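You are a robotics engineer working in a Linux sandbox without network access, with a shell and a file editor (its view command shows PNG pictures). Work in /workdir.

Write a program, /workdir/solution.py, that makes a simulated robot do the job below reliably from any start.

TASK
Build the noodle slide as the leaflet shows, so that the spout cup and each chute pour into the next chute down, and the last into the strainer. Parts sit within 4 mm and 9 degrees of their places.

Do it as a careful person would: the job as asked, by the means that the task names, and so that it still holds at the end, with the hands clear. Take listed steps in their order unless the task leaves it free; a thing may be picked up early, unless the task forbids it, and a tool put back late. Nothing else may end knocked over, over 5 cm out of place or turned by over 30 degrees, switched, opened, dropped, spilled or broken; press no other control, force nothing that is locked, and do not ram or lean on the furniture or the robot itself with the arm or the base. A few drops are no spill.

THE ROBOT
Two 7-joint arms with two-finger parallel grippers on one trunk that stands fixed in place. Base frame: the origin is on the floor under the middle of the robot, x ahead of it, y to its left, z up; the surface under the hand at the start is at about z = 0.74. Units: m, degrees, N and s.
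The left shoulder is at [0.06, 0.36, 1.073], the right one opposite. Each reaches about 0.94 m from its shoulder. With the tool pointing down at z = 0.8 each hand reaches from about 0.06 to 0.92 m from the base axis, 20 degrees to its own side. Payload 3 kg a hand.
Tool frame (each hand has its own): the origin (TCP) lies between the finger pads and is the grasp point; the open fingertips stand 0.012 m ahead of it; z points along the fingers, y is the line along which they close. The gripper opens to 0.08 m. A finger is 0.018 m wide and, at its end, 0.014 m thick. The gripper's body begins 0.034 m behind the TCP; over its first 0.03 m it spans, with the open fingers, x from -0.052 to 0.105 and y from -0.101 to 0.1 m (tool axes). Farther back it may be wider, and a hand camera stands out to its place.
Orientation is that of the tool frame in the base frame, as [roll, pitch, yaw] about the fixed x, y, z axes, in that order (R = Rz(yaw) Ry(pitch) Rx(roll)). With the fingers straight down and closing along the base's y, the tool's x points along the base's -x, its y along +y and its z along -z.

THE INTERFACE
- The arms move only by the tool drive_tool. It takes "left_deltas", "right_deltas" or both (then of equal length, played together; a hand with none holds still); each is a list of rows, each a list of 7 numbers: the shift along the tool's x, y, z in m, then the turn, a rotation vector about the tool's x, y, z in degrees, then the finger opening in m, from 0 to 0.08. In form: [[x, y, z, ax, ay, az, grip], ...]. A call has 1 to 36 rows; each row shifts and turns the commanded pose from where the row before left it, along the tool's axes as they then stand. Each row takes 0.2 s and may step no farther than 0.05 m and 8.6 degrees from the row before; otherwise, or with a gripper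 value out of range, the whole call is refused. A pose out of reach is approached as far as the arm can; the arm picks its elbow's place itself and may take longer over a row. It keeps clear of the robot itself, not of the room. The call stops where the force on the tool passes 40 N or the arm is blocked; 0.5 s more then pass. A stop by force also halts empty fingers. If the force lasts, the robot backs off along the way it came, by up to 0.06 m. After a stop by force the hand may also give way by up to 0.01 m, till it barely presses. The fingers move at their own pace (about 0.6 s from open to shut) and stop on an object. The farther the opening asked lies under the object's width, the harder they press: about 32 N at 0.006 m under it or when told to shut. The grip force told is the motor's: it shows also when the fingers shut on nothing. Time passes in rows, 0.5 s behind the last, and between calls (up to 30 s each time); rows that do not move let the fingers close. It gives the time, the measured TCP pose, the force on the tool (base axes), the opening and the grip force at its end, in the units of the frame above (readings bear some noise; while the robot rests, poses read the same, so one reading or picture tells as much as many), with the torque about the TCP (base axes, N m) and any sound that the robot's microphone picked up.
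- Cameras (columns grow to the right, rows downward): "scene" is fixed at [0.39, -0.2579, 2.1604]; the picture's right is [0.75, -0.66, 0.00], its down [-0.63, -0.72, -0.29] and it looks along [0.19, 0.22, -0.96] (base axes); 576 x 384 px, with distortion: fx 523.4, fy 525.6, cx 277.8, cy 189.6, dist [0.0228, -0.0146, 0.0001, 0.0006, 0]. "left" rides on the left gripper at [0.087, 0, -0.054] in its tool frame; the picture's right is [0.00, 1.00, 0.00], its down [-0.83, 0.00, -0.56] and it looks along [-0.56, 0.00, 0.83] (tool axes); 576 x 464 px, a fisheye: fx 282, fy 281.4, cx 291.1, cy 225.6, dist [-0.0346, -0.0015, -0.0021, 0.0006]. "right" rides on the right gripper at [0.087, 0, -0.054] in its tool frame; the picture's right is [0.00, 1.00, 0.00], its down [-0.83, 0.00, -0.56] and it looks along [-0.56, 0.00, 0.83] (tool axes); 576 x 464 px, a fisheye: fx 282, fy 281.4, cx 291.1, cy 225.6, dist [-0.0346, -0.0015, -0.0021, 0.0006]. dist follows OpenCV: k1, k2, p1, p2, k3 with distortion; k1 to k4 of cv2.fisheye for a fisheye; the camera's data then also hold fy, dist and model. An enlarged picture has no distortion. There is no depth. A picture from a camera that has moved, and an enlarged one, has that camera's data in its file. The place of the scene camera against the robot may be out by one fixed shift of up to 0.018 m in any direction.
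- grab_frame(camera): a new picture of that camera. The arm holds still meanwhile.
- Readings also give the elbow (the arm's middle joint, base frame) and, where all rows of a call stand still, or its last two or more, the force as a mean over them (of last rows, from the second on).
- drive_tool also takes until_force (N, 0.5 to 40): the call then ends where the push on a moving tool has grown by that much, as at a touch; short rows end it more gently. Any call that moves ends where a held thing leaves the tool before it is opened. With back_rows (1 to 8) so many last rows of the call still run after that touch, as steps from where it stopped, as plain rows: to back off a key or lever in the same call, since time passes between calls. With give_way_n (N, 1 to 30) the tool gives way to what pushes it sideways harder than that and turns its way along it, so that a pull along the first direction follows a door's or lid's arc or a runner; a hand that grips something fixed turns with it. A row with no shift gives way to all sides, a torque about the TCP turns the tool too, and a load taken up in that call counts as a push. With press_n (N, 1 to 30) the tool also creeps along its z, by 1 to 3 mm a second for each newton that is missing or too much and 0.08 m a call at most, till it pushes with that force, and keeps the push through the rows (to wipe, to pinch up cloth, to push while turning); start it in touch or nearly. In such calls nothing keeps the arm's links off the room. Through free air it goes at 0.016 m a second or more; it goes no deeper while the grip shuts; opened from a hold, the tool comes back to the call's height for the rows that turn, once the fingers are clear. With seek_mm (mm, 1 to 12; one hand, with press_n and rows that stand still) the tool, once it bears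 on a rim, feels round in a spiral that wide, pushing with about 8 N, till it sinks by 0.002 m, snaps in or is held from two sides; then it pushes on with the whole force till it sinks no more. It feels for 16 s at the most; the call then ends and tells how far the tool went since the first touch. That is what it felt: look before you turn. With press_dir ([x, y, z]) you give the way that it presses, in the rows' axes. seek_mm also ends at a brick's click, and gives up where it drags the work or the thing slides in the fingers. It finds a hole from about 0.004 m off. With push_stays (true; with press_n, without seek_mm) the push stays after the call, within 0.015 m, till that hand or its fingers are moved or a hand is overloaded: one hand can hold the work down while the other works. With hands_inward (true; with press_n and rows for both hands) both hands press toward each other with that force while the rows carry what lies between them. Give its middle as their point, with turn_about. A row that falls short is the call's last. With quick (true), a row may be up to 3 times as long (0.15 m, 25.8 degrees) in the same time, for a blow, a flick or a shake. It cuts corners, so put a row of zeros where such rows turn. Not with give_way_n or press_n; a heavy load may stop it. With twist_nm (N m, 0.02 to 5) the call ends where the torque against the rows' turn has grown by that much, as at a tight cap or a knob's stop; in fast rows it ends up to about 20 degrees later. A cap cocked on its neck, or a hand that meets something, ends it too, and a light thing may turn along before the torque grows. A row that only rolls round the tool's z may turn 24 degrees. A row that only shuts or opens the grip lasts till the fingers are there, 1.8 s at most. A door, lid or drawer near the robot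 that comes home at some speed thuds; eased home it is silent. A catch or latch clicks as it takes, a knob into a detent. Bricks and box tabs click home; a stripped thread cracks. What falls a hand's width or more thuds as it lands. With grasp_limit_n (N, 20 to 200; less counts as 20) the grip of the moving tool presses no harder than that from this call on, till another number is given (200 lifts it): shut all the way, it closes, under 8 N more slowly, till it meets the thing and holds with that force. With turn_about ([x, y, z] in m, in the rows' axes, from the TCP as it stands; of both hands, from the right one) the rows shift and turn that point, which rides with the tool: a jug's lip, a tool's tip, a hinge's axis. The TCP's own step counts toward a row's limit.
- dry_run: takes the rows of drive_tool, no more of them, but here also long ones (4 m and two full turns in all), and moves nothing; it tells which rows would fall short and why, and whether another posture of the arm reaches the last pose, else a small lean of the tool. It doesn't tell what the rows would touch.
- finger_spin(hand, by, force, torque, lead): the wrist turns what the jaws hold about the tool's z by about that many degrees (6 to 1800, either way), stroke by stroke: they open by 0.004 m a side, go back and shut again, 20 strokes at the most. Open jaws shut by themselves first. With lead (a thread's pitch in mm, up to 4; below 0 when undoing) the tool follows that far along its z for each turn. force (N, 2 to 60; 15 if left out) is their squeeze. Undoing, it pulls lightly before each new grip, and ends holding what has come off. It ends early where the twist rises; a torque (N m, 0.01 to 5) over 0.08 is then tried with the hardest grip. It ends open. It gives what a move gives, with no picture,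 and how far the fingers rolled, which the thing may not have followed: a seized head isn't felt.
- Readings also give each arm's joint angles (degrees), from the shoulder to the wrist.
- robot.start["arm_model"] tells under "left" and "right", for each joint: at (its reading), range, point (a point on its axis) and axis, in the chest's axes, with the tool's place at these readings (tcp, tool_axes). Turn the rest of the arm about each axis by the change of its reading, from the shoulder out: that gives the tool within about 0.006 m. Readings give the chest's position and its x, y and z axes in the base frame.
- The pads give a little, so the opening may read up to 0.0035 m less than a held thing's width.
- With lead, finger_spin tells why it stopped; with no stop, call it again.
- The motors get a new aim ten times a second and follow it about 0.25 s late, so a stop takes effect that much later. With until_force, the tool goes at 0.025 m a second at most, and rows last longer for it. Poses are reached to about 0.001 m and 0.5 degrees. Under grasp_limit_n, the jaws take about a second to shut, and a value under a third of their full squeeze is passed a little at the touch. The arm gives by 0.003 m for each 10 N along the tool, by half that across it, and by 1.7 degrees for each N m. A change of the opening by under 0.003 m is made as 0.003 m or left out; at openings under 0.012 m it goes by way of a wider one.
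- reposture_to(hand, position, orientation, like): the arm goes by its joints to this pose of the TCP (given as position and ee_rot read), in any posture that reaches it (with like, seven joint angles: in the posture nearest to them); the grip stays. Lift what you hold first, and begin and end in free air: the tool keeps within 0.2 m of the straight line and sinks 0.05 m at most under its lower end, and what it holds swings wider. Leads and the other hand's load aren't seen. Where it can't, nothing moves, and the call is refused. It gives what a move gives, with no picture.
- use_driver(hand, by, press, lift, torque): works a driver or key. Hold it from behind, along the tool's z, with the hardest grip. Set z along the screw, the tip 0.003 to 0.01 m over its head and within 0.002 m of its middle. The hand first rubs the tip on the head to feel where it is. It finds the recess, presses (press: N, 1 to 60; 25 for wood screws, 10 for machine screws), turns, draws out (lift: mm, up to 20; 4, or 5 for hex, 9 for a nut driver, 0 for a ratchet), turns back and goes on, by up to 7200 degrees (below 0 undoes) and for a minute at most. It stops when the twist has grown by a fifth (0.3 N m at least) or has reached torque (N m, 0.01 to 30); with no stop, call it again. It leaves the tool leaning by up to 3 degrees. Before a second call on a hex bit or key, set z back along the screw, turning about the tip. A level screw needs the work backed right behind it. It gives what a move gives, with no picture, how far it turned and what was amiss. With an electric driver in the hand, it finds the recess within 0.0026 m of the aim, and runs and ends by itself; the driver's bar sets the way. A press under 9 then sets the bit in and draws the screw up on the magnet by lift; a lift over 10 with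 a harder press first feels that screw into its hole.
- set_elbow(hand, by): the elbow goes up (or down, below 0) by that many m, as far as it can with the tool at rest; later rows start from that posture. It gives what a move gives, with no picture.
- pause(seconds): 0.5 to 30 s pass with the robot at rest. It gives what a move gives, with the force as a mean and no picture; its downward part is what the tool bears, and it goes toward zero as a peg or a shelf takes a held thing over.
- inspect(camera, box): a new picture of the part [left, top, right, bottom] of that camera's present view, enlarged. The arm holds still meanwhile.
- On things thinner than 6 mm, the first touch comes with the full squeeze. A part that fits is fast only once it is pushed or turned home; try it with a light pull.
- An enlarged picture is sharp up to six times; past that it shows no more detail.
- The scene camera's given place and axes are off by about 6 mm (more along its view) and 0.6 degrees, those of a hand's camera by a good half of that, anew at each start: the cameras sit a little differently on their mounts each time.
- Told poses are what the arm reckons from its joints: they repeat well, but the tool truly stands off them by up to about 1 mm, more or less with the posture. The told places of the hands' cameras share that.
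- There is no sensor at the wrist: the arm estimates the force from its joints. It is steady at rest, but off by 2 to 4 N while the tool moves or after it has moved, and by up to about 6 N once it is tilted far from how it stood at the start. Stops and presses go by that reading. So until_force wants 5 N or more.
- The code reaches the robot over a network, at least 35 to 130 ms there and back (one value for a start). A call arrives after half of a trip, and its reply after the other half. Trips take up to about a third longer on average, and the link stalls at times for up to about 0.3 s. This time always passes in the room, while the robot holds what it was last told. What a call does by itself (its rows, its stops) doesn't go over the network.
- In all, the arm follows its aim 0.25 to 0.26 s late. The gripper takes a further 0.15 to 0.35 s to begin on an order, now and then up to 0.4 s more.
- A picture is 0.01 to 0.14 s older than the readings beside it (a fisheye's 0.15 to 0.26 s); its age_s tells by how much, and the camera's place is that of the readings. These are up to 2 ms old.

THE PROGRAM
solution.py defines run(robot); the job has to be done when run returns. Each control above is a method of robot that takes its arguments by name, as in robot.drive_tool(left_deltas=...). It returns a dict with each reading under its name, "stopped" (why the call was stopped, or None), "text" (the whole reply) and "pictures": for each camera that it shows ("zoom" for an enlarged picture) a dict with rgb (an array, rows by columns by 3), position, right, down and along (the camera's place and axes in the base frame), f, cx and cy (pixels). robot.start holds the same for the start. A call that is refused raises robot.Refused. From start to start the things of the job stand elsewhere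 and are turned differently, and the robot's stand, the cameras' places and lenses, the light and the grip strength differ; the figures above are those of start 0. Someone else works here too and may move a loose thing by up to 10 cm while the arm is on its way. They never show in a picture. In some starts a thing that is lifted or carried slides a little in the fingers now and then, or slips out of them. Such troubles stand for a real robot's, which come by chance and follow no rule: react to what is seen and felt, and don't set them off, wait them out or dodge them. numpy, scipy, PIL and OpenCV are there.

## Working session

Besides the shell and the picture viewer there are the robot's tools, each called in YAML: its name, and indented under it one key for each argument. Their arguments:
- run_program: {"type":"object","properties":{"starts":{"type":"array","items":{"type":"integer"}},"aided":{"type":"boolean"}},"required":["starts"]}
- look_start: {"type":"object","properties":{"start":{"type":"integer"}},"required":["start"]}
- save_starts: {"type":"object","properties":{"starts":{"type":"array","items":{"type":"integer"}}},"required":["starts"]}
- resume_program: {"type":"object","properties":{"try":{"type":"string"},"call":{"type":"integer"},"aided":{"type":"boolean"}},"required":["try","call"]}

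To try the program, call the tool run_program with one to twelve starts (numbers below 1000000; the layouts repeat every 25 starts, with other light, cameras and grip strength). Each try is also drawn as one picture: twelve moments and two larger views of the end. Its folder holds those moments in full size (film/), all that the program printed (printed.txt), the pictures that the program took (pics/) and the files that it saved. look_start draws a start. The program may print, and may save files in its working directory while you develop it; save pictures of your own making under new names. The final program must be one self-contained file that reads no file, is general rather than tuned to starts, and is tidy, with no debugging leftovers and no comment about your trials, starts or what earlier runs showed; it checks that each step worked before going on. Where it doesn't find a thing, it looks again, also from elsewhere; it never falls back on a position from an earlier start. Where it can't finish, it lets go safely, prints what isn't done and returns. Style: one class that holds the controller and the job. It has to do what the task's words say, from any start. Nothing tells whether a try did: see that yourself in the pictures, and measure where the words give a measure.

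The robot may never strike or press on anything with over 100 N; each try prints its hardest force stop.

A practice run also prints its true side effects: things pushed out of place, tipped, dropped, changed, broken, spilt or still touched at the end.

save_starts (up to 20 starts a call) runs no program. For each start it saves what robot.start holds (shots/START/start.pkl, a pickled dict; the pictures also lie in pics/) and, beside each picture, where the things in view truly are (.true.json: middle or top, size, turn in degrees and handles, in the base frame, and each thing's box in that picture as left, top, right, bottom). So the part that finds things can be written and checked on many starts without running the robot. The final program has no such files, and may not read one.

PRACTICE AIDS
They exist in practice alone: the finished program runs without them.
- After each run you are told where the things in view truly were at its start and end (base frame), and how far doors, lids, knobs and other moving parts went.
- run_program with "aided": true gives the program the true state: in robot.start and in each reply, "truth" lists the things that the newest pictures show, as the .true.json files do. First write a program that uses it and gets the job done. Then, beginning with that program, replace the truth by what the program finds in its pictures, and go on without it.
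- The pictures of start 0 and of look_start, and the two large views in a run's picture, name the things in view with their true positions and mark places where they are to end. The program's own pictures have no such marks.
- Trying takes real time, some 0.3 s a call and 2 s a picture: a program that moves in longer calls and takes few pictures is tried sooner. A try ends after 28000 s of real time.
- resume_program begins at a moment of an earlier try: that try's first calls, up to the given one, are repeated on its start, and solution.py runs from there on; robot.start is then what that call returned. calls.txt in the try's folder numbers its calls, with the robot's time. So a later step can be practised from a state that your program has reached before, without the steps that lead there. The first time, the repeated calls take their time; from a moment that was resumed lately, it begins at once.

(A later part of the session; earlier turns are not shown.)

View /workdir/v/a.png

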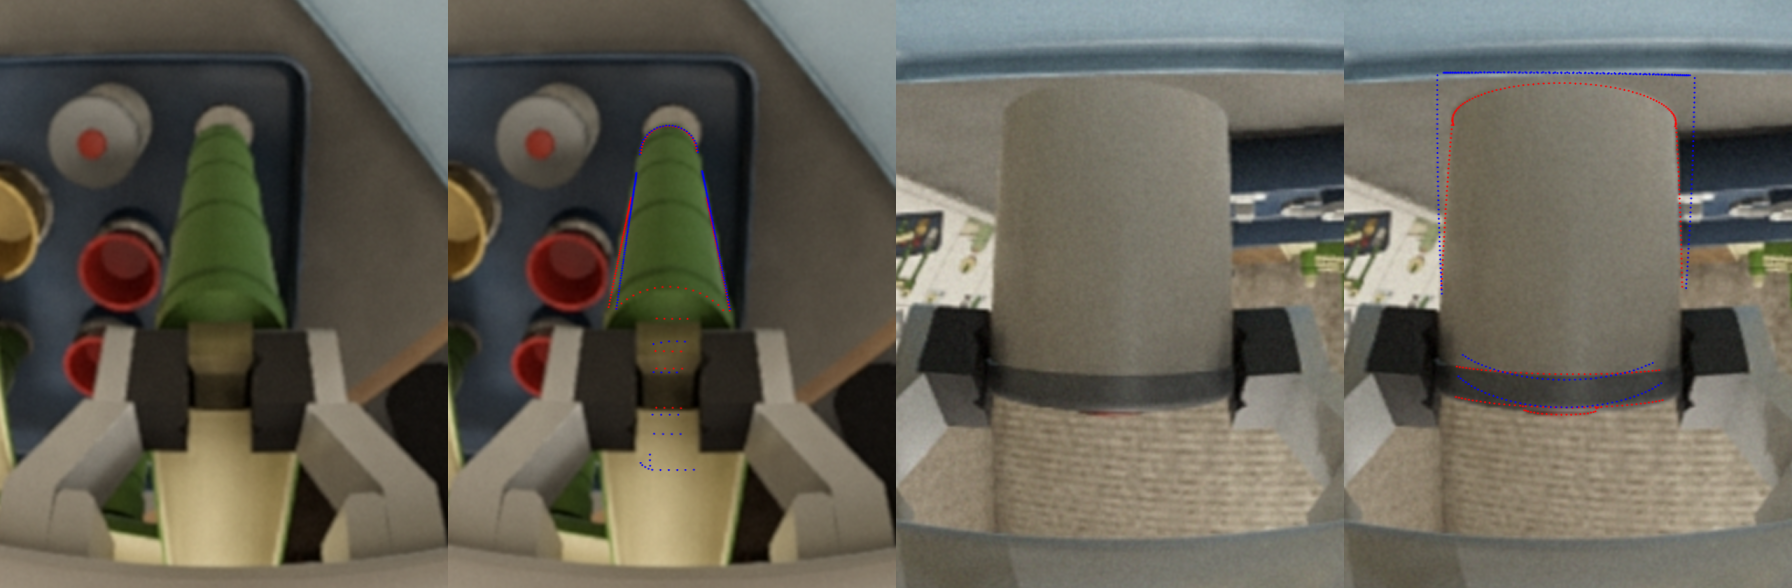

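```bash
cd /workdir && wc -l src/*.py && cat src/00_head.py src/10_geometry.py src/20_kit.py
```

```text
   26 src/00_head.py
  249 src/10_geometry.py
  130 src/20_kit.py
  171 src/30_arm.py
  382 src/40_vision.py
  728 src/50_job.py
 1686 total
"""Builds the noodle slide with two arms, in the order of its leaflet.

Every thing is a model made of a few solids. The hand cameras find each model by its colours
and measure it by its edges; the same solids keep the hands clear of whatever stands about.
Lengths are in m and angles in degrees, except in the models, which are given in mm.
"""
from functools import lru_cache, partial
from itertools import islice
from types import SimpleNamespace as Record

import cv2
import numpy as np
from scipy.optimize import least_squares
from scipy.spatial.transform import Rotation

MM = 0.001
UP = np.array([0.0, 0.0, 1.0])
HANDS = ("right", "left")
OTHER, SIDE = {"right": "left", "left": "right"}, {"right": -1, "left": 1}
TABLE_HEIGHT = 0.74
TRAY_FLOOR = 4 * MM
WIDE_OPEN = 0.08
HOVER = 50 * MM
AZIMUTH_STEP = 15


# ---------------------------------------------------------------- poses

def pose(place=(0, 0, 0), turn=(0, 0, 0)):
    """4 x 4 poses from places and rotation vectors in degrees; either may be a stack."""
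    place, turn = np.broadcast_arrays(np.array(place, float), np.array(turn, float))
    out = np.tile(np.eye(4), place.shape[:-1] + (1, 1))
    matrices = Rotation.from_rotvec(np.radians(turn).reshape(-1, 3)).as_matrix()
    out[..., :3, :3] = matrices.reshape(place.shape + (3,))
    out[..., :3, 3] = place
    return out


def upright(place=(0, 0, 0), yaw=0.0):
    return pose(place, np.multiply.outer(yaw, UP))


def pointing(place=(0, 0, 0), yaw=0.0, tilt=0.0):
    """A tool pose: fingers down, then leaned away from the camera's side, then turned."""
    return upright(place, yaw) @ pose(turn=np.multiply.outer(180.0 - np.array(tilt), [0, 1, 0]))


def raised(at, height):
    return pose(np.multiply.outer(height, UP)) @ at


def nudged(at, steps):
    """The pose after steps of a shift and a turn each, in its own axes."""
    return at @ pose(steps[..., :3], steps[..., 3:])


def inverse(at):
    return np.linalg.inv(at)


def apply(at, points):
    return np.asarray(points, float) @ at[..., :3, :3].swapaxes(-1, -2) + at[..., None, :3, 3]


def place_of(at):
    return at[..., :3, 3]


def yaw_of(at):
    return np.degrees(np.arctan2(at[..., 1, 0], at[..., 0, 0]))


def heading_of(tool):
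    return np.degrees(np.arctan2(-tool[0, 1], tool[1, 1]))


def lean_of(at):
    return np.degrees(np.arccos(np.clip(at[..., 2, 2], -1, 1)))


def has_fallen(at):
    return lean_of(at) > 8


def turn_of(at):
    return np.degrees(Rotation.from_matrix(at[..., :3, :3]).as_rotvec())


def step_between(first, second):
    """The step that nudges the first pose to the second."""
    way = inverse(first) @ second
    return np.concatenate([place_of(way), turn_of(way)], -1)


def is_near(first, second):
    step = step_between(first, second)
    return length(step[:3]) < 7 * MM and length(step[3:]) < 7


def wrap(angle, period=360.0):
    return (angle + period / 2) % period - period / 2


def length(vectors):
    return np.sqrt(np.sum(np.square(vectors), axis=-1))


def unit(vectors):
    return vectors / (length(vectors)[..., None] + 1e-12)


def dot(first, second):
    return np.sum(first * second, axis=-1)


def spread_evenly(weights, count):
    """Indices of so many items, each drawn by its weight."""
    total = np.cumsum(weights)
    return np.searchsorted(total, (np.arange(count) + 0.5) / count * total[-1])


# ---------------------------------------------------------------- solids

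def solid(outline, colour=None, place=(0, 0, 0), turn=(0, 0, 0), form="round", core=(0, 0), drawn=True):
    """A body swept round its z axis from an outline of (radius, height) pairs, all in mm.

    The colour is one name, or one for each side of the outline. The form is "round",
    "half" (only y <= 0 is there) or "square". A core stretches the body by that much to
    both sides along x and y. The edges of a drawn body are sharp enough to measure by.
    """
    outline, core = np.array(outline, float) * MM, np.array(core, float) * MM
    reach = core + outline[:, 0].max()
    return Record(
        outline=outline, form=form, core=core, drawn=drawn, pose=pose(np.array(place) * MM, turn),
        colours=colour if isinstance(colour, tuple) else (colour,) * len(outline),
        low=np.array([-reach[0], -reach[1], outline[:, 1].min()]),
        high=np.array([reach[0], 0.0 if form == "half" else reach[1], outline[:, 1].max()]))


def block(low, high, colour=None, turn=(0, 0, 0)):
    """A box between two corners in mm, turned about its middle."""
    middle, half = np.add(high, low) / 2, np.subtract(high, low) / 2
    side = half[:2].min()
    outline = [(0, -half[2]), (side, -half[2]), (side, half[2]), (0, half[2])]
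    return solid(outline, colour, middle, turn, "square", half[:2] - side)


def sides(outline):
    return zip(outline, np.roll(outline, -1, 0))


def ring(body, radius, height, spacing):
    """Evenly spaced points and their tangents on one ring of a solid."""
    if body.form == "half":
        angle = np.linspace(-np.pi, 0, 33)
        line = radius * np.stack([np.cos(angle), np.sin(angle)], 1)
    elif body.form == "square" or radius <= 0:
        line = np.array([(1, 1), (-1, 1), (-1, -1), (1, -1), (1, 1)]) * (body.core + radius)
    else:
        angle = (np.arange(65) + 0.5) * np.pi / 32
        circle = np.stack([np.cos(angle), np.sin(angle)], 1)
        line = radius * circle + np.sign(circle) * body.core
    return along_line(np.column_stack([line, np.full(len(line), height)]), spacing)


def along_line(line, spacing):
    pieces = np.diff(line, axis=0)
    ends = np.cumsum(length(pieces))
    count = int(ends[-1] / spacing + 0.5)
    way = (np.arange(count) + 0.5) * ends[-1] / max(count, 1)
    piece = np.searchsorted(ends, way)
    tangents = unit(pieces)[piece]
    return line[piece + 1] - tangents * (ends[piece] - way)[:, None], tangents


def surface(solids, spacing):
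    """Points on the solids, with their normals and colours."""
    points, normals, colours = [], [], []
    for body in solids:
        outline = body.outline.copy()
        outline[outline[:, 0] == 0, 0] = -body.core.min()
        for (first, second), colour in zip(sides(outline), body.colours):
            rows = int(np.ceil(length(second - first) / spacing))
            out, up = unit(second - first)[::-1] * [1, -1]
            for share in (np.arange(rows) + 0.5) / rows:
                on, tangents = ring(body, *(first + share * (second - first)), spacing)
                points.append(apply(body.pose, on))
                normals.append((out * np.cross(tangents, UP) + up * UP) @ body.pose[:3, :3].T)
                colours += [colour or ""] * len(on)
    return np.concatenate(points), np.concatenate(normals), np.array(colours)


def upright_lines(body, first, second, eye):
    """The lines between two rings that show as edges: corners, cut lips and silhouettes."""
    angles, stretch = [], 1.0
    if body.form == "square" and first[0] and second[0]:
        angles, stretch = list(np.radians([45, 135, 225, 315])), 2 ** 0.5
    elif body.form == "half" and (first[0] or second[0]):
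        angles = [0.0, np.pi]
    if body.form != "square" and first[0] and second[0] and second[1] > first[1] and not body.core.any():
        radius = first[0] + (second[0] - first[0]) * (eye[2] - first[1]) / (second[1] - first[1])
        if abs(radius) < length(eye[:2]):
            grazing = np.arctan2(eye[1], eye[0]) + np.array([-1, 1]) * np.arccos(radius / length(eye[:2]))
            angles += [angle for angle in grazing if body.form == "round" or np.sin(angle) < 0]
    ways = [stretch * np.array([np.cos(angle), np.sin(angle)]) for angle in angles]
    return [np.array([[*(way * radius + np.sign(way) * body.core), height] for radius, height in (first, second)])
            for way in ways]


def edges(solids, eye, spacing):
    """Points and tangents on the drawn solids' edges, as seen from the eye."""
    points, tangents = [], []
    for body in solids:
        seen_from = apply(inverse(body.pose), eye)[0]
        for first, second in sides(body.outline) if body.drawn else ():
            pieces = [ring(body, *first, spacing)] if first[0] else []
            pieces += [along_line(line, spacing) for line in upright_lines(body, first, second, seen_from)]
            points += [apply(body.pose, on) for on, _ in pieces]
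            tangents += [along @ body.pose[:3, :3].T for _, along in pieces]
    return np.concatenate(points), np.concatenate(tangents)


def solid_distance(body, points):
    """Signed distance to a solid from points in its own frame."""
    flat = np.maximum(np.abs(points[:, :2]) - body.core, 0)
    radius = flat.max(1) if body.form == "square" else length(flat)
    nearest, inside = np.full(len(points), np.inf), np.zeros(len(points), bool)
    closed = np.where((body.outline == 0) & [True, False], -1.0, body.outline)
    for (r0, z0), (r1, z1) in sides(closed):
        dr, dz, wr, wz = r1 - r0, z1 - z0, radius - r0, points[:, 2] - z0
        share = np.clip((wr * dr + wz * dz) / (dr * dr + dz * dz), 0, 1)
        nearest = np.minimum(nearest, (wr - share * dr) ** 2 + (wz - share * dz) ** 2)
        if dz:
            inside ^= ((wz < 0) != (wz < dz)) & (wr < wz * dr / dz)
    distance = np.sqrt(nearest) * np.where(inside, -1, 1)
    return np.maximum(distance, points[:, 1]) if body.form == "half" else distance


def placed(solids, at):
    """The solids, each with the pose that takes base points into its own frame."""
    return [(body, inverse(at @ body.pose)) for body in solids]


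def touches(balls, bodies):
    """Whether any of the balls (x, y, z, radius) cuts one of the placed solids."""
    low, high = (balls[:, :3] - balls[:, 3:]).min(0), (balls[:, :3] + balls[:, 3:]).max(0)
    for body, into in bodies:
        middle = (np.add(body.low, body.high) / 2 - place_of(into)) @ into[:3, :3]
        half = (body.high - body.low) / 2 @ np.abs(into[:3, :3])
        if (middle + half < low).any() or (middle - half > high).any():
            continue
        near = balls[(np.abs(balls[:, :3] - middle) < half + balls[:, 3:]).all(1)]
        if len(near) and (solid_distance(body, apply(into, near[:, :3])) < near[:, 3]).any():
            return True
    return False


def hidden(points, eye, bodies):
    """Which points the placed solids hide from the eye."""
    out = np.zeros(len(points), bool)
    rays, distance = unit(eye - points), length(eye - points)
    for body, into in bodies:
        start, ray = apply(into, points), rays @ into[:3, :3].T + 1e-9
        to_low, to_high = (body.low - start) / ray, (body.high - start) / ray
        enter = np.maximum(np.minimum(to_low, to_high).max(1), 1.0 * MM)
        leave = np.minimum(np.maximum(to_low, to_high).min(1), distance)
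        cut = np.flatnonzero((leave > enter) & ~out)
        if len(cut):
            chord = (leave - enter)[cut]
            steps = np.linspace(0, 1, int(np.clip(chord.max() / (1.5 * MM), 3, 40)))
            along = enter[cut, None] + chord[:, None] * steps
            samples = start[cut, None] + along[..., None] * ray[cut, None]
            depth = solid_distance(body, samples.reshape(-1, 3)).reshape(along.shape)
            out[cut] = depth.min(1) < -0.3 * MM
    return out


# ---------------------------------------------------------------- the kit

WIGGLE = (0, 4, -4, 0)


def cylinder(radius, low, high, colour=None, **more):
    return solid([(0, low), (radius, low), (radius, high), (0, high)], colour, **more)


def peg(place, colour):
    return solid([(0, 0), (6.1, 0), (6.1, 12), (4.4, 15), (0, 15)], colour, place, form="square")


def gutter(outline, height, slope):
    """A half pipe of bamboo that falls along +x."""
    colours = tuple("green" if side == 1 else "cream" for side in range(len(outline)))
    lying = pose(turn=(0, slope, 0)) @ pose(turn=(0, 0, 90)) @ pose(turn=(90, 0, 0))
    return solid(outline, colours, (0, 0, height), turn_of(lying), "half")


def tray(size, colour):
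    outline = [(0, 0), (12, 0), (12, 14), (9, 14), (9, 4), (0, 4)]
    return [solid(outline, colour, core=np.array(size) / 2 - 12)]


def hold(tips, width, period=0, cost=0.0, along=0, short=0):
    """How fingers take a part, in mm and degrees.

    Their tips are at this height and so far along its x, or stop short of there. They close along its y, or along
    a line that is whole periods on from there (0: any line).
    """
    return Record(tips=np.array([along, 0, tips]) * MM, width=width * MM, period=period, cost=cost, short=short * MM)


def kind(solids, period, twists=(0,), depth=0.0, marked=False, holds=(), falls=(), fallen_holds=()):
    """A kind of thing.

    It looks the same again after a turn by its period (0: any turn); of a marked kind only the last solid shows
    the turn. It sinks into its seat by its depth, at one of its twists. It topples by one of its falls.
    """
    return Record(solids=solids, period=period, twists=twists, depth=depth, marked=marked, holds=holds, falls=falls,
                  fallen_holds=fallen_holds or holds)


def pillar(height):
    solids = [cylinder(13.05, 0.4, height, "green"), peg((0, 0, height), "cream")]
    return kind(solids, period=90, twists=WIGGLE, depth=15 * MM, marked=True, falls=[(0, 90, 0)],
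                holds=[hold(height + 2, 12, 90), hold(height - 19, 26, cost=2)],
                fallen_holds=[hold(share * height - 14, 26, cost=short / 2, short=short)
                              for share in (0.6, 0.9) for short in (6, 13)])


PEGS = {"pump": (-110.15, 3.95), "shortest pillar": (38.0, -75.0), "short pillar": (89.9, 8.05),
        "tall pillar": (4.9, 65.95), "tallest pillar": (-105.1, 65.85)}
PILLARS = {"shortest pillar": 35, "short pillar": 84, "tall pillar": 133, "tallest pillar": 170}
STRAINER_RING = (-58.05, -64.1)
DISH_RINGS = ((-38.05, 11.9), (26.0, -4.05))
BASIN_HALF, BASIN_WALL = np.array([150.0, 110.0]), 3

BASIN = [
    solid([(0, 0), (15, 0), (15, 32), (12, 32), (12, 6), (0, 6)], "navy", core=BASIN_HALF - 15, drawn=False),
    solid([(24.5, 6.5), (28.4, 6.5), (28.7, 12.4), (25.6, 12.4)], "white", (*STRAINER_RING, 0)),
    *(solid([(0, 6.2), (15.8, 6.2), (15.2, 12.4), (0, 12.4)], "white", (*spot, 0)) for spot in PEGS.values()),
    *(peg((*spot, 12.4), "white") for spot in PEGS.values()),
    *(solid([(17.2, 24.3), (20.7, 24.3), (21, 30.5), (17.9, 30.5)], "white", (*spot, 0)) for spot in DISH_RINGS),
    *(cylinder(20.7, 6, 24.3, "navy", place=(*spot, 0), drawn=False) for spot in DISH_RINGS)]
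CHUTE = [
    gutter([(0, -75), (22.9, -75), (22.9, 75.3), (19.9, 75.3), (19.9, -71.8), (0, -71.8)], 43, 8),
    cylinder(15.2, 0, 19, "green", drawn=False)]
SPOUT_CUP = [
    solid([(0, 0.3), (16.8, 0.3), (16.8, 17.6), (26.8, 17.6), (27, 62.4), (23.8, 62.4), (24, 24.3), (0, 24.3)],
          "green"),
    gutter([(6.6, 27), (8, 27), (8, 52.8), (6.6, 52.8)], 41.1, 7)]
STRAINER = [solid([(0, 0.5), (22.7, 0.5), (23.7, 9.7), (31.1, 40.4), (28.3, 40.4), (21, 4.3), (0, 4.3)], "yellow")]
DISH = [solid([(0, 0), (15.2, 0), (16.2, 8.1), (22.1, 26), (19.3, 26), (13.5, 4), (0, 4)], "red")]
PUMP = [solid([(0, 0.4), (22, 0.4), (22.3, 46.3), (22.4, 51.4), (0, 51.4)], "white"), cylinder(6.9, 51.4, 54.9, "red")]
LID = [solid([(0, 0), (23, 0), (23, 7.1), (27.9, 7.1), (27.9, 11), (0, 11)], "cream"),
       solid([(0, 11), (6.6, 11), (7.7, 24.1), (0, 24.1)], "green")]
OPEN_PADS = [block((-9.2, 40.3, -5.5), (9.2, 49.1, 9.2), "dark"), block((-9.2, -49.1, -5.5), (9.2, -40.3, 9.2), "dark")]

KINDS = {
    "open pads": kind(OPEN_PADS, period=180),
    "basin": kind(BASIN, period=360),
    "blue tray": kind(tray((300, 220), "blue"), period=180),
    "cream tray": kind(tray((230, 300), "cream"), period=180),
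    "leaflet": kind([block((-2, -210, -8), (2, 210, 274), "paper", (0, 20, 0))], period=360),
    **{name: pillar(height) for name, height in PILLARS.items()},
    "chute": kind(CHUTE, period=360, twists=WIGGLE, depth=15 * MM, falls=[(0, -26, 0), (20, -25, 0), (-20, -25, 0)],
                  holds=[hold(30 - 0.14 * along, 46, 180, abs(along) / 15, along) for along in range(-45, 46, 15)]),
    "spout cup": kind(SPOUT_CUP, period=360, twists=WIGGLE, depth=15 * MM, marked=True,
                      falls=[(0, -90, 0), (0, -60, 0)], holds=[hold(44, 54), hold(40, 54, cost=4, short=8)]),
    "strainer": kind(STRAINER, period=0, depth=6 * MM, falls=[(0, 78, 0)], holds=[hold(28, 62)]),
    "dish": kind(DISH, period=0, depth=6 * MM, falls=[(0, 75, 0)], holds=[hold(14, 43)]),
    "pump": kind(PUMP, period=0, twists=range(0, 91, 5), depth=15 * MM, falls=[(0, 90, 0)],
                 holds=[hold(24, 44.5), hold(28, 44.5, cost=2), hold(28, 44.5, cost=4, short=8)]),
    "lid": kind(LID, period=0, depth=7 * MM, holds=[hold(12.7, 15)]),
}


def seat(spot, height, yaw=0.0):
    return upright(np.array([*spot, height]) * MM, yaw)


def on_pillar(name, yaw, above=0.0):
    return seat(PEGS[name], 12 + PILLARS[name] + above, yaw)


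# The leaflet's steps: which kind of part goes where, in the basin's frame.
STEPS = [
    ("pump", seat(PEGS["pump"], 12)),
    ("strainer", seat(STRAINER_RING, 6)),
    ("dish", seat(DISH_RINGS[0], 24)),
    ("dish", seat(DISH_RINGS[1], 24)),
    ("shortest pillar", seat(PEGS["shortest pillar"], 12)),
    ("chute", on_pillar("shortest pillar", 180)),
    ("short pillar", seat(PEGS["short pillar"], 12)),
    ("chute", on_pillar("short pillar", -90)),
    ("tall pillar", seat(PEGS["tall pillar"], 12)),
    ("chute", on_pillar("tall pillar", 0)),
    ("tallest pillar", seat(PEGS["tallest pillar"], 12)),
    ("spout cup", on_pillar("tallest pillar", 0)),
    ("lid", on_pillar("tallest pillar", 0, above=55.2)),
]
# The table stands in a corner: a wall runs along its left side, beyond the cream tray.
WALL = [block((-300, 0, 0), (1400, 100, 2000))]
WALL_BEYOND_TRAY, NEAREST_WALL = 0.31, 0.53
TRAY_FROM_EDGE = 0.015
TABLE = placed([block((450, -1000, -60), (1400, 1000, 0))], upright(TABLE_HEIGHT * UP))
```

```bash
cd /workdir && cat src/30_arm.py
```

```text
# ---------------------------------------------------------------- the arms

UPPER_ARM, FOREARM, ELBOW_OFFSET, WRIST_OFFSET, HAND_LENGTH = 0.316, 0.384, 0.0825, 0.088, 0.207
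FINGER_BALL = 2 * MM
CAMERA = pose((0.0866, 0, -0.054), (0, -34.2, 0))
PARKED_ARM = [block((-700, -125, -25), (125, 125, 500))]


def balls_over(solids, spacing):
    """Balls (x, y, z, radius) that cover the solids' surface."""
    points = surface(solids, spacing)[0]
    return np.column_stack([points, np.full(len(points), spacing / 2)])


def balls_along(start, end, radius, count):
    return np.column_stack([np.linspace(start, end, count), np.full(count, radius)])


def moved(balls, poses):
    """The balls at each of the poses, in one list."""
    points = apply(poses, balls[:, :3]).reshape(-1, 3)
    return np.column_stack([points, np.resize(balls[:, 3], len(points))])


FINGER = balls_over([block((-9, 0, -8), (9, 14.5, 12)), block((-9, 2, -16), (9, 20, -8)),
                     block((-10, 4, -34), (10, 26, -16))], 2 * FINGER_BALL)
PALM = np.vstack([
    balls_over([block((-18, -101, -60), (18, 101, -35)), block((-29, -101, -110), (29, 101, -60))], 9 * MM),
    balls_over([block((-52, -18, -81), (-29, 18, -45)), block((81, -12, -78), (105, 12, -54), turn=(0, -34, 0))],
               6 * MM),
    balls_along((0.03, 0, -0.094), (0.083, 0, -0.075), 0.012, 7),
    balls_along((0, 0, -0.135), (0, 0, -0.27), 0.05, 6),
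    balls_along((0, 0.04, -0.13), (0, 0.07, -0.13), 0.028, 3)])


def hand_balls(opening):
    finger = FINGER + [0, opening / 2, 0, 0]
    return np.vstack([PALM, finger, finger * [1, -1, 1, 1]])


def angle_about(axis, first, second):
    return np.degrees(np.arctan2(dot(np.cross(first, second), axis), dot(first, second)))


def posture(shoulder, tools):
    """The arm with its elbow up at these tool poses: joint angles, wrist and elbow."""
    upper, lower = np.hypot(UPPER_ARM, ELBOW_OFFSET), np.hypot(FOREARM, ELBOW_OFFSET)
    along = tools[..., :3, 2]
    flange = place_of(tools) - HAND_LENGTH * along - shoulder
    forearm = unit(unit(flange) - 0.6 * UP)
    for _ in range(8):
        offset = unit(forearm - dot(forearm, along)[..., None] * along)
        wrist = flange - WRIST_OFFSET * offset
        span, outward = length(wrist), unit(wrist * [1, 1, 0])
        rise = np.arcsin(wrist[..., 2] / span)
        lift = rise + np.arccos(np.clip((upper ** 2 + span ** 2 - lower ** 2) / (2 * upper * span), -1, 1))
        drop = rise - np.arccos(np.clip((lower ** 2 + span ** 2 - upper ** 2) / (2 * lower * span), -1, 1))
        upper_slope = lift + np.arctan2(ELBOW_OFFSET, UPPER_ARM)
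        lower_slope = drop - np.arctan2(ELBOW_OFFSET, FOREARM)
        forearm = np.cos(lower_slope)[..., None] * outward + np.sin(lower_slope)[..., None] * UP
    side = -np.sign(shoulder[1])
    joints = np.stack([
        side * np.degrees(np.arctan2(outward[..., 1], outward[..., 0])),
        90 - np.degrees(upper_slope),
        np.zeros_like(span),
        np.degrees(upper_slope - lower_slope),
        side * angle_about(forearm, np.cross(UP, outward), unit(np.cross(forearm, along))),
        np.degrees(np.arccos(np.clip(dot(forearm, along), -1, 1))),
        wrap(side * angle_about(along, -offset, tools[..., :3, 0]) + 45) - 45], -1)
    elbow = upper * (np.cos(lift)[..., None] * outward + np.sin(lift)[..., None] * UP)
    return Record(joints=joints, wrist=shoulder + wrist, elbow=shoulder + elbow, hinge=unit(np.cross(forearm, along)))


def strain(joints):
    """How awkward the joint angles are: 0 at ease, infinite where they aren't safely in reach."""
    easy = np.array([(-80, 80), (-70, 75), (-1, 1), (65, 155), (-60, 60), (30, 140), (-150, 70)])
    limit = np.array([(-150, 150), (-90, 92), (-2, 2), (38, 168), (-130, 130), (18, 168), (-200, 110)])
    share = ((joints[..., None] - easy) / (limit - easy)).max(-1).clip(0)
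    return np.where(share.max(-1) > 1, np.inf, share ** 2 @ [1, 1, 1, 6, 2, 3, 1.5])


def arm_balls(arm):
    """Balls over the forearm, which is wide along the wrist's hinge."""
    middles = arm.wrist + np.linspace(0, 1, 8)[:, None, None] * (arm.elbow - arm.wrist)
    points = np.vstack([middles, middles[:3] + 0.065 * arm.hinge, middles[:3] - 0.065 * arm.hinge]).reshape(-1, 3)
    return np.column_stack([points, np.full(len(points), 0.07)])


def is_free(shoulder, tools, balls, margin, bodies):
    """Whether the arm reaches the tool poses, with the balls that ride on it clear of the bodies by the margin."""
    arm = posture(shoulder, tools)
    return (np.isfinite(strain(arm.joints)).all()
            and not touches(np.vstack([moved(balls + [0, 0, 0, margin], tools), arm_balls(arm)]), bodies))


def glide(shoulder, start, end, stride=0.047):
    """Tool poses on the way from start to end; the hand turns about the upright the way that its wrist allows."""
    joints = posture(shoulder, np.array([start, end])).joints
    wrist_turn = -np.sign(shoulder[1]) * np.diff(joints[:, 0] - joints[:, 6])[0]
    spin = wrist_turn + wrap(heading_of(end) - heading_of(start) - wrist_turn)
    swing, shift = turn_of(upright(yaw=-spin) @ end @ inverse(start)), place_of(end) - place_of(start)
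    count = int(max(length(shift), np.radians(abs(spin) + length(swing)) * 0.33) / stride) + 1
    shares = np.arange(1, count + 1) / count
    poses = upright(yaw=spin * shares) @ pose(turn=np.outer(shares, swing)) @ start
    poses[:, :3, 3] = place_of(start) + np.outer(shares, shift)
    return poses


def drawn_in(shoulder, at, radius, height, plumb):
    """The tool pose at no less than this height, no farther out than the radius and, if asked, pointing down."""
    out = (place_of(at) - shoulder) * [1, 1, 0]
    at = pointing(place_of(at), heading_of(at)) if plumb else at
    return pose(-unit(out) * max(length(out) - radius, 0) + UP * max(height - at[2, 3], 0)) @ at


def route(shoulder, start, goal, balls, bodies):
    """Corners of a free way to the goal: up, across and down, as low as may be. None if there is none."""
    leaving = 1 * MM if is_free(shoulder, start[None], balls, 2 * MM, bodies) else -1.5 * MM
    for height in np.arange(min(start[2, 3], goal[2, 3]), 1.3, 0.025):
        for radius, plumb in ((1.0, False), (0.76, False), (0.64, False), (0.74, True)):
            corners = [start, *(drawn_in(shoulder, at, radius, height, plumb) for at in (start, goal)), goal]
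            if all(is_free(shoulder, glide(shoulder, *corners[leg:leg + 2], 0.015), balls, margin, bodies)
                   for leg, margin in ((1, 12 * MM), (0, leaving), (2, 1 * MM))):
                return [at for before, at in zip(corners, corners[1:-1]) if not np.allclose(at, before)] + [goal]
    return None


def above(tool, height=HOVER):
    """The pose from which open fingers come down to this one without moving along the line on which they close."""
    return pose(height * unit(UP - tool[2, 1] * tool[:3, 1])) @ tool


def laden(name, grip):
    """Balls over a hand that holds a part, in the tool's frame."""
    return np.vstack([hand_balls(grip.width), moved(outline_balls(name), inverse(grip.tool))])


@lru_cache(maxsize=None)
def outline_balls(name):
    return balls_over(KINDS[name].solids, 5 * MM)


@lru_cache(maxsize=None)
def grips_of(name, fallen=False):
    """All ways to grip a kind: the tool's pose in its frame, its width there, the opening to come by, and a cost."""
    grips, own = [], placed(KINDS[name].solids, pose())
    for way in KINDS[name].fallen_holds if fallen else KINDS[name].holds:
        azimuths = np.arange(0, 360, way.period or (5 if fallen else AZIMUTH_STEP))
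        for tilt in range(-90, 91, 15) if fallen else range(-50, 51, 10):
            rise = 12 * MM * np.cos(np.radians(tilt)) + 9 * MM * np.sin(np.radians(abs(tilt)))
            cost = way.cost + (tilt / (25 if tilt > 0 else 45)) ** 2
            for tool in pointing(way.tips + rise * UP, azimuths, tilt) @ pose(-way.short * UP):
                if not touches(moved(PALM, tool), own):
                    grips += [Record(tool=tool, width=way.width, opening=way.width + 2 * gap, cost=cost + extra)
                              for gap, extra in ((9 * MM, 0), (4 * MM, 2))]
    return grips


def grips_at(name, at):
    """The grips that come from above and close nearly level, for a kind at this pose."""
    grips = grips_of(name, has_fallen(at))
    _, slopes, sinks = (at @ [grip.tool for grip in grips])[:, 2, :3].T
    level = abs(slopes) <= abs(slopes).min() + 0.1
    return [grip for grip, fit in zip(grips, level & (sinks < 0)) if fit]


def fitting_turns(name, at):
    """The poses in which a kind fits the same place."""
    return at @ upright(yaw=np.arange(0, 360, KINDS[name].period or AZIMUTH_STEP))
```

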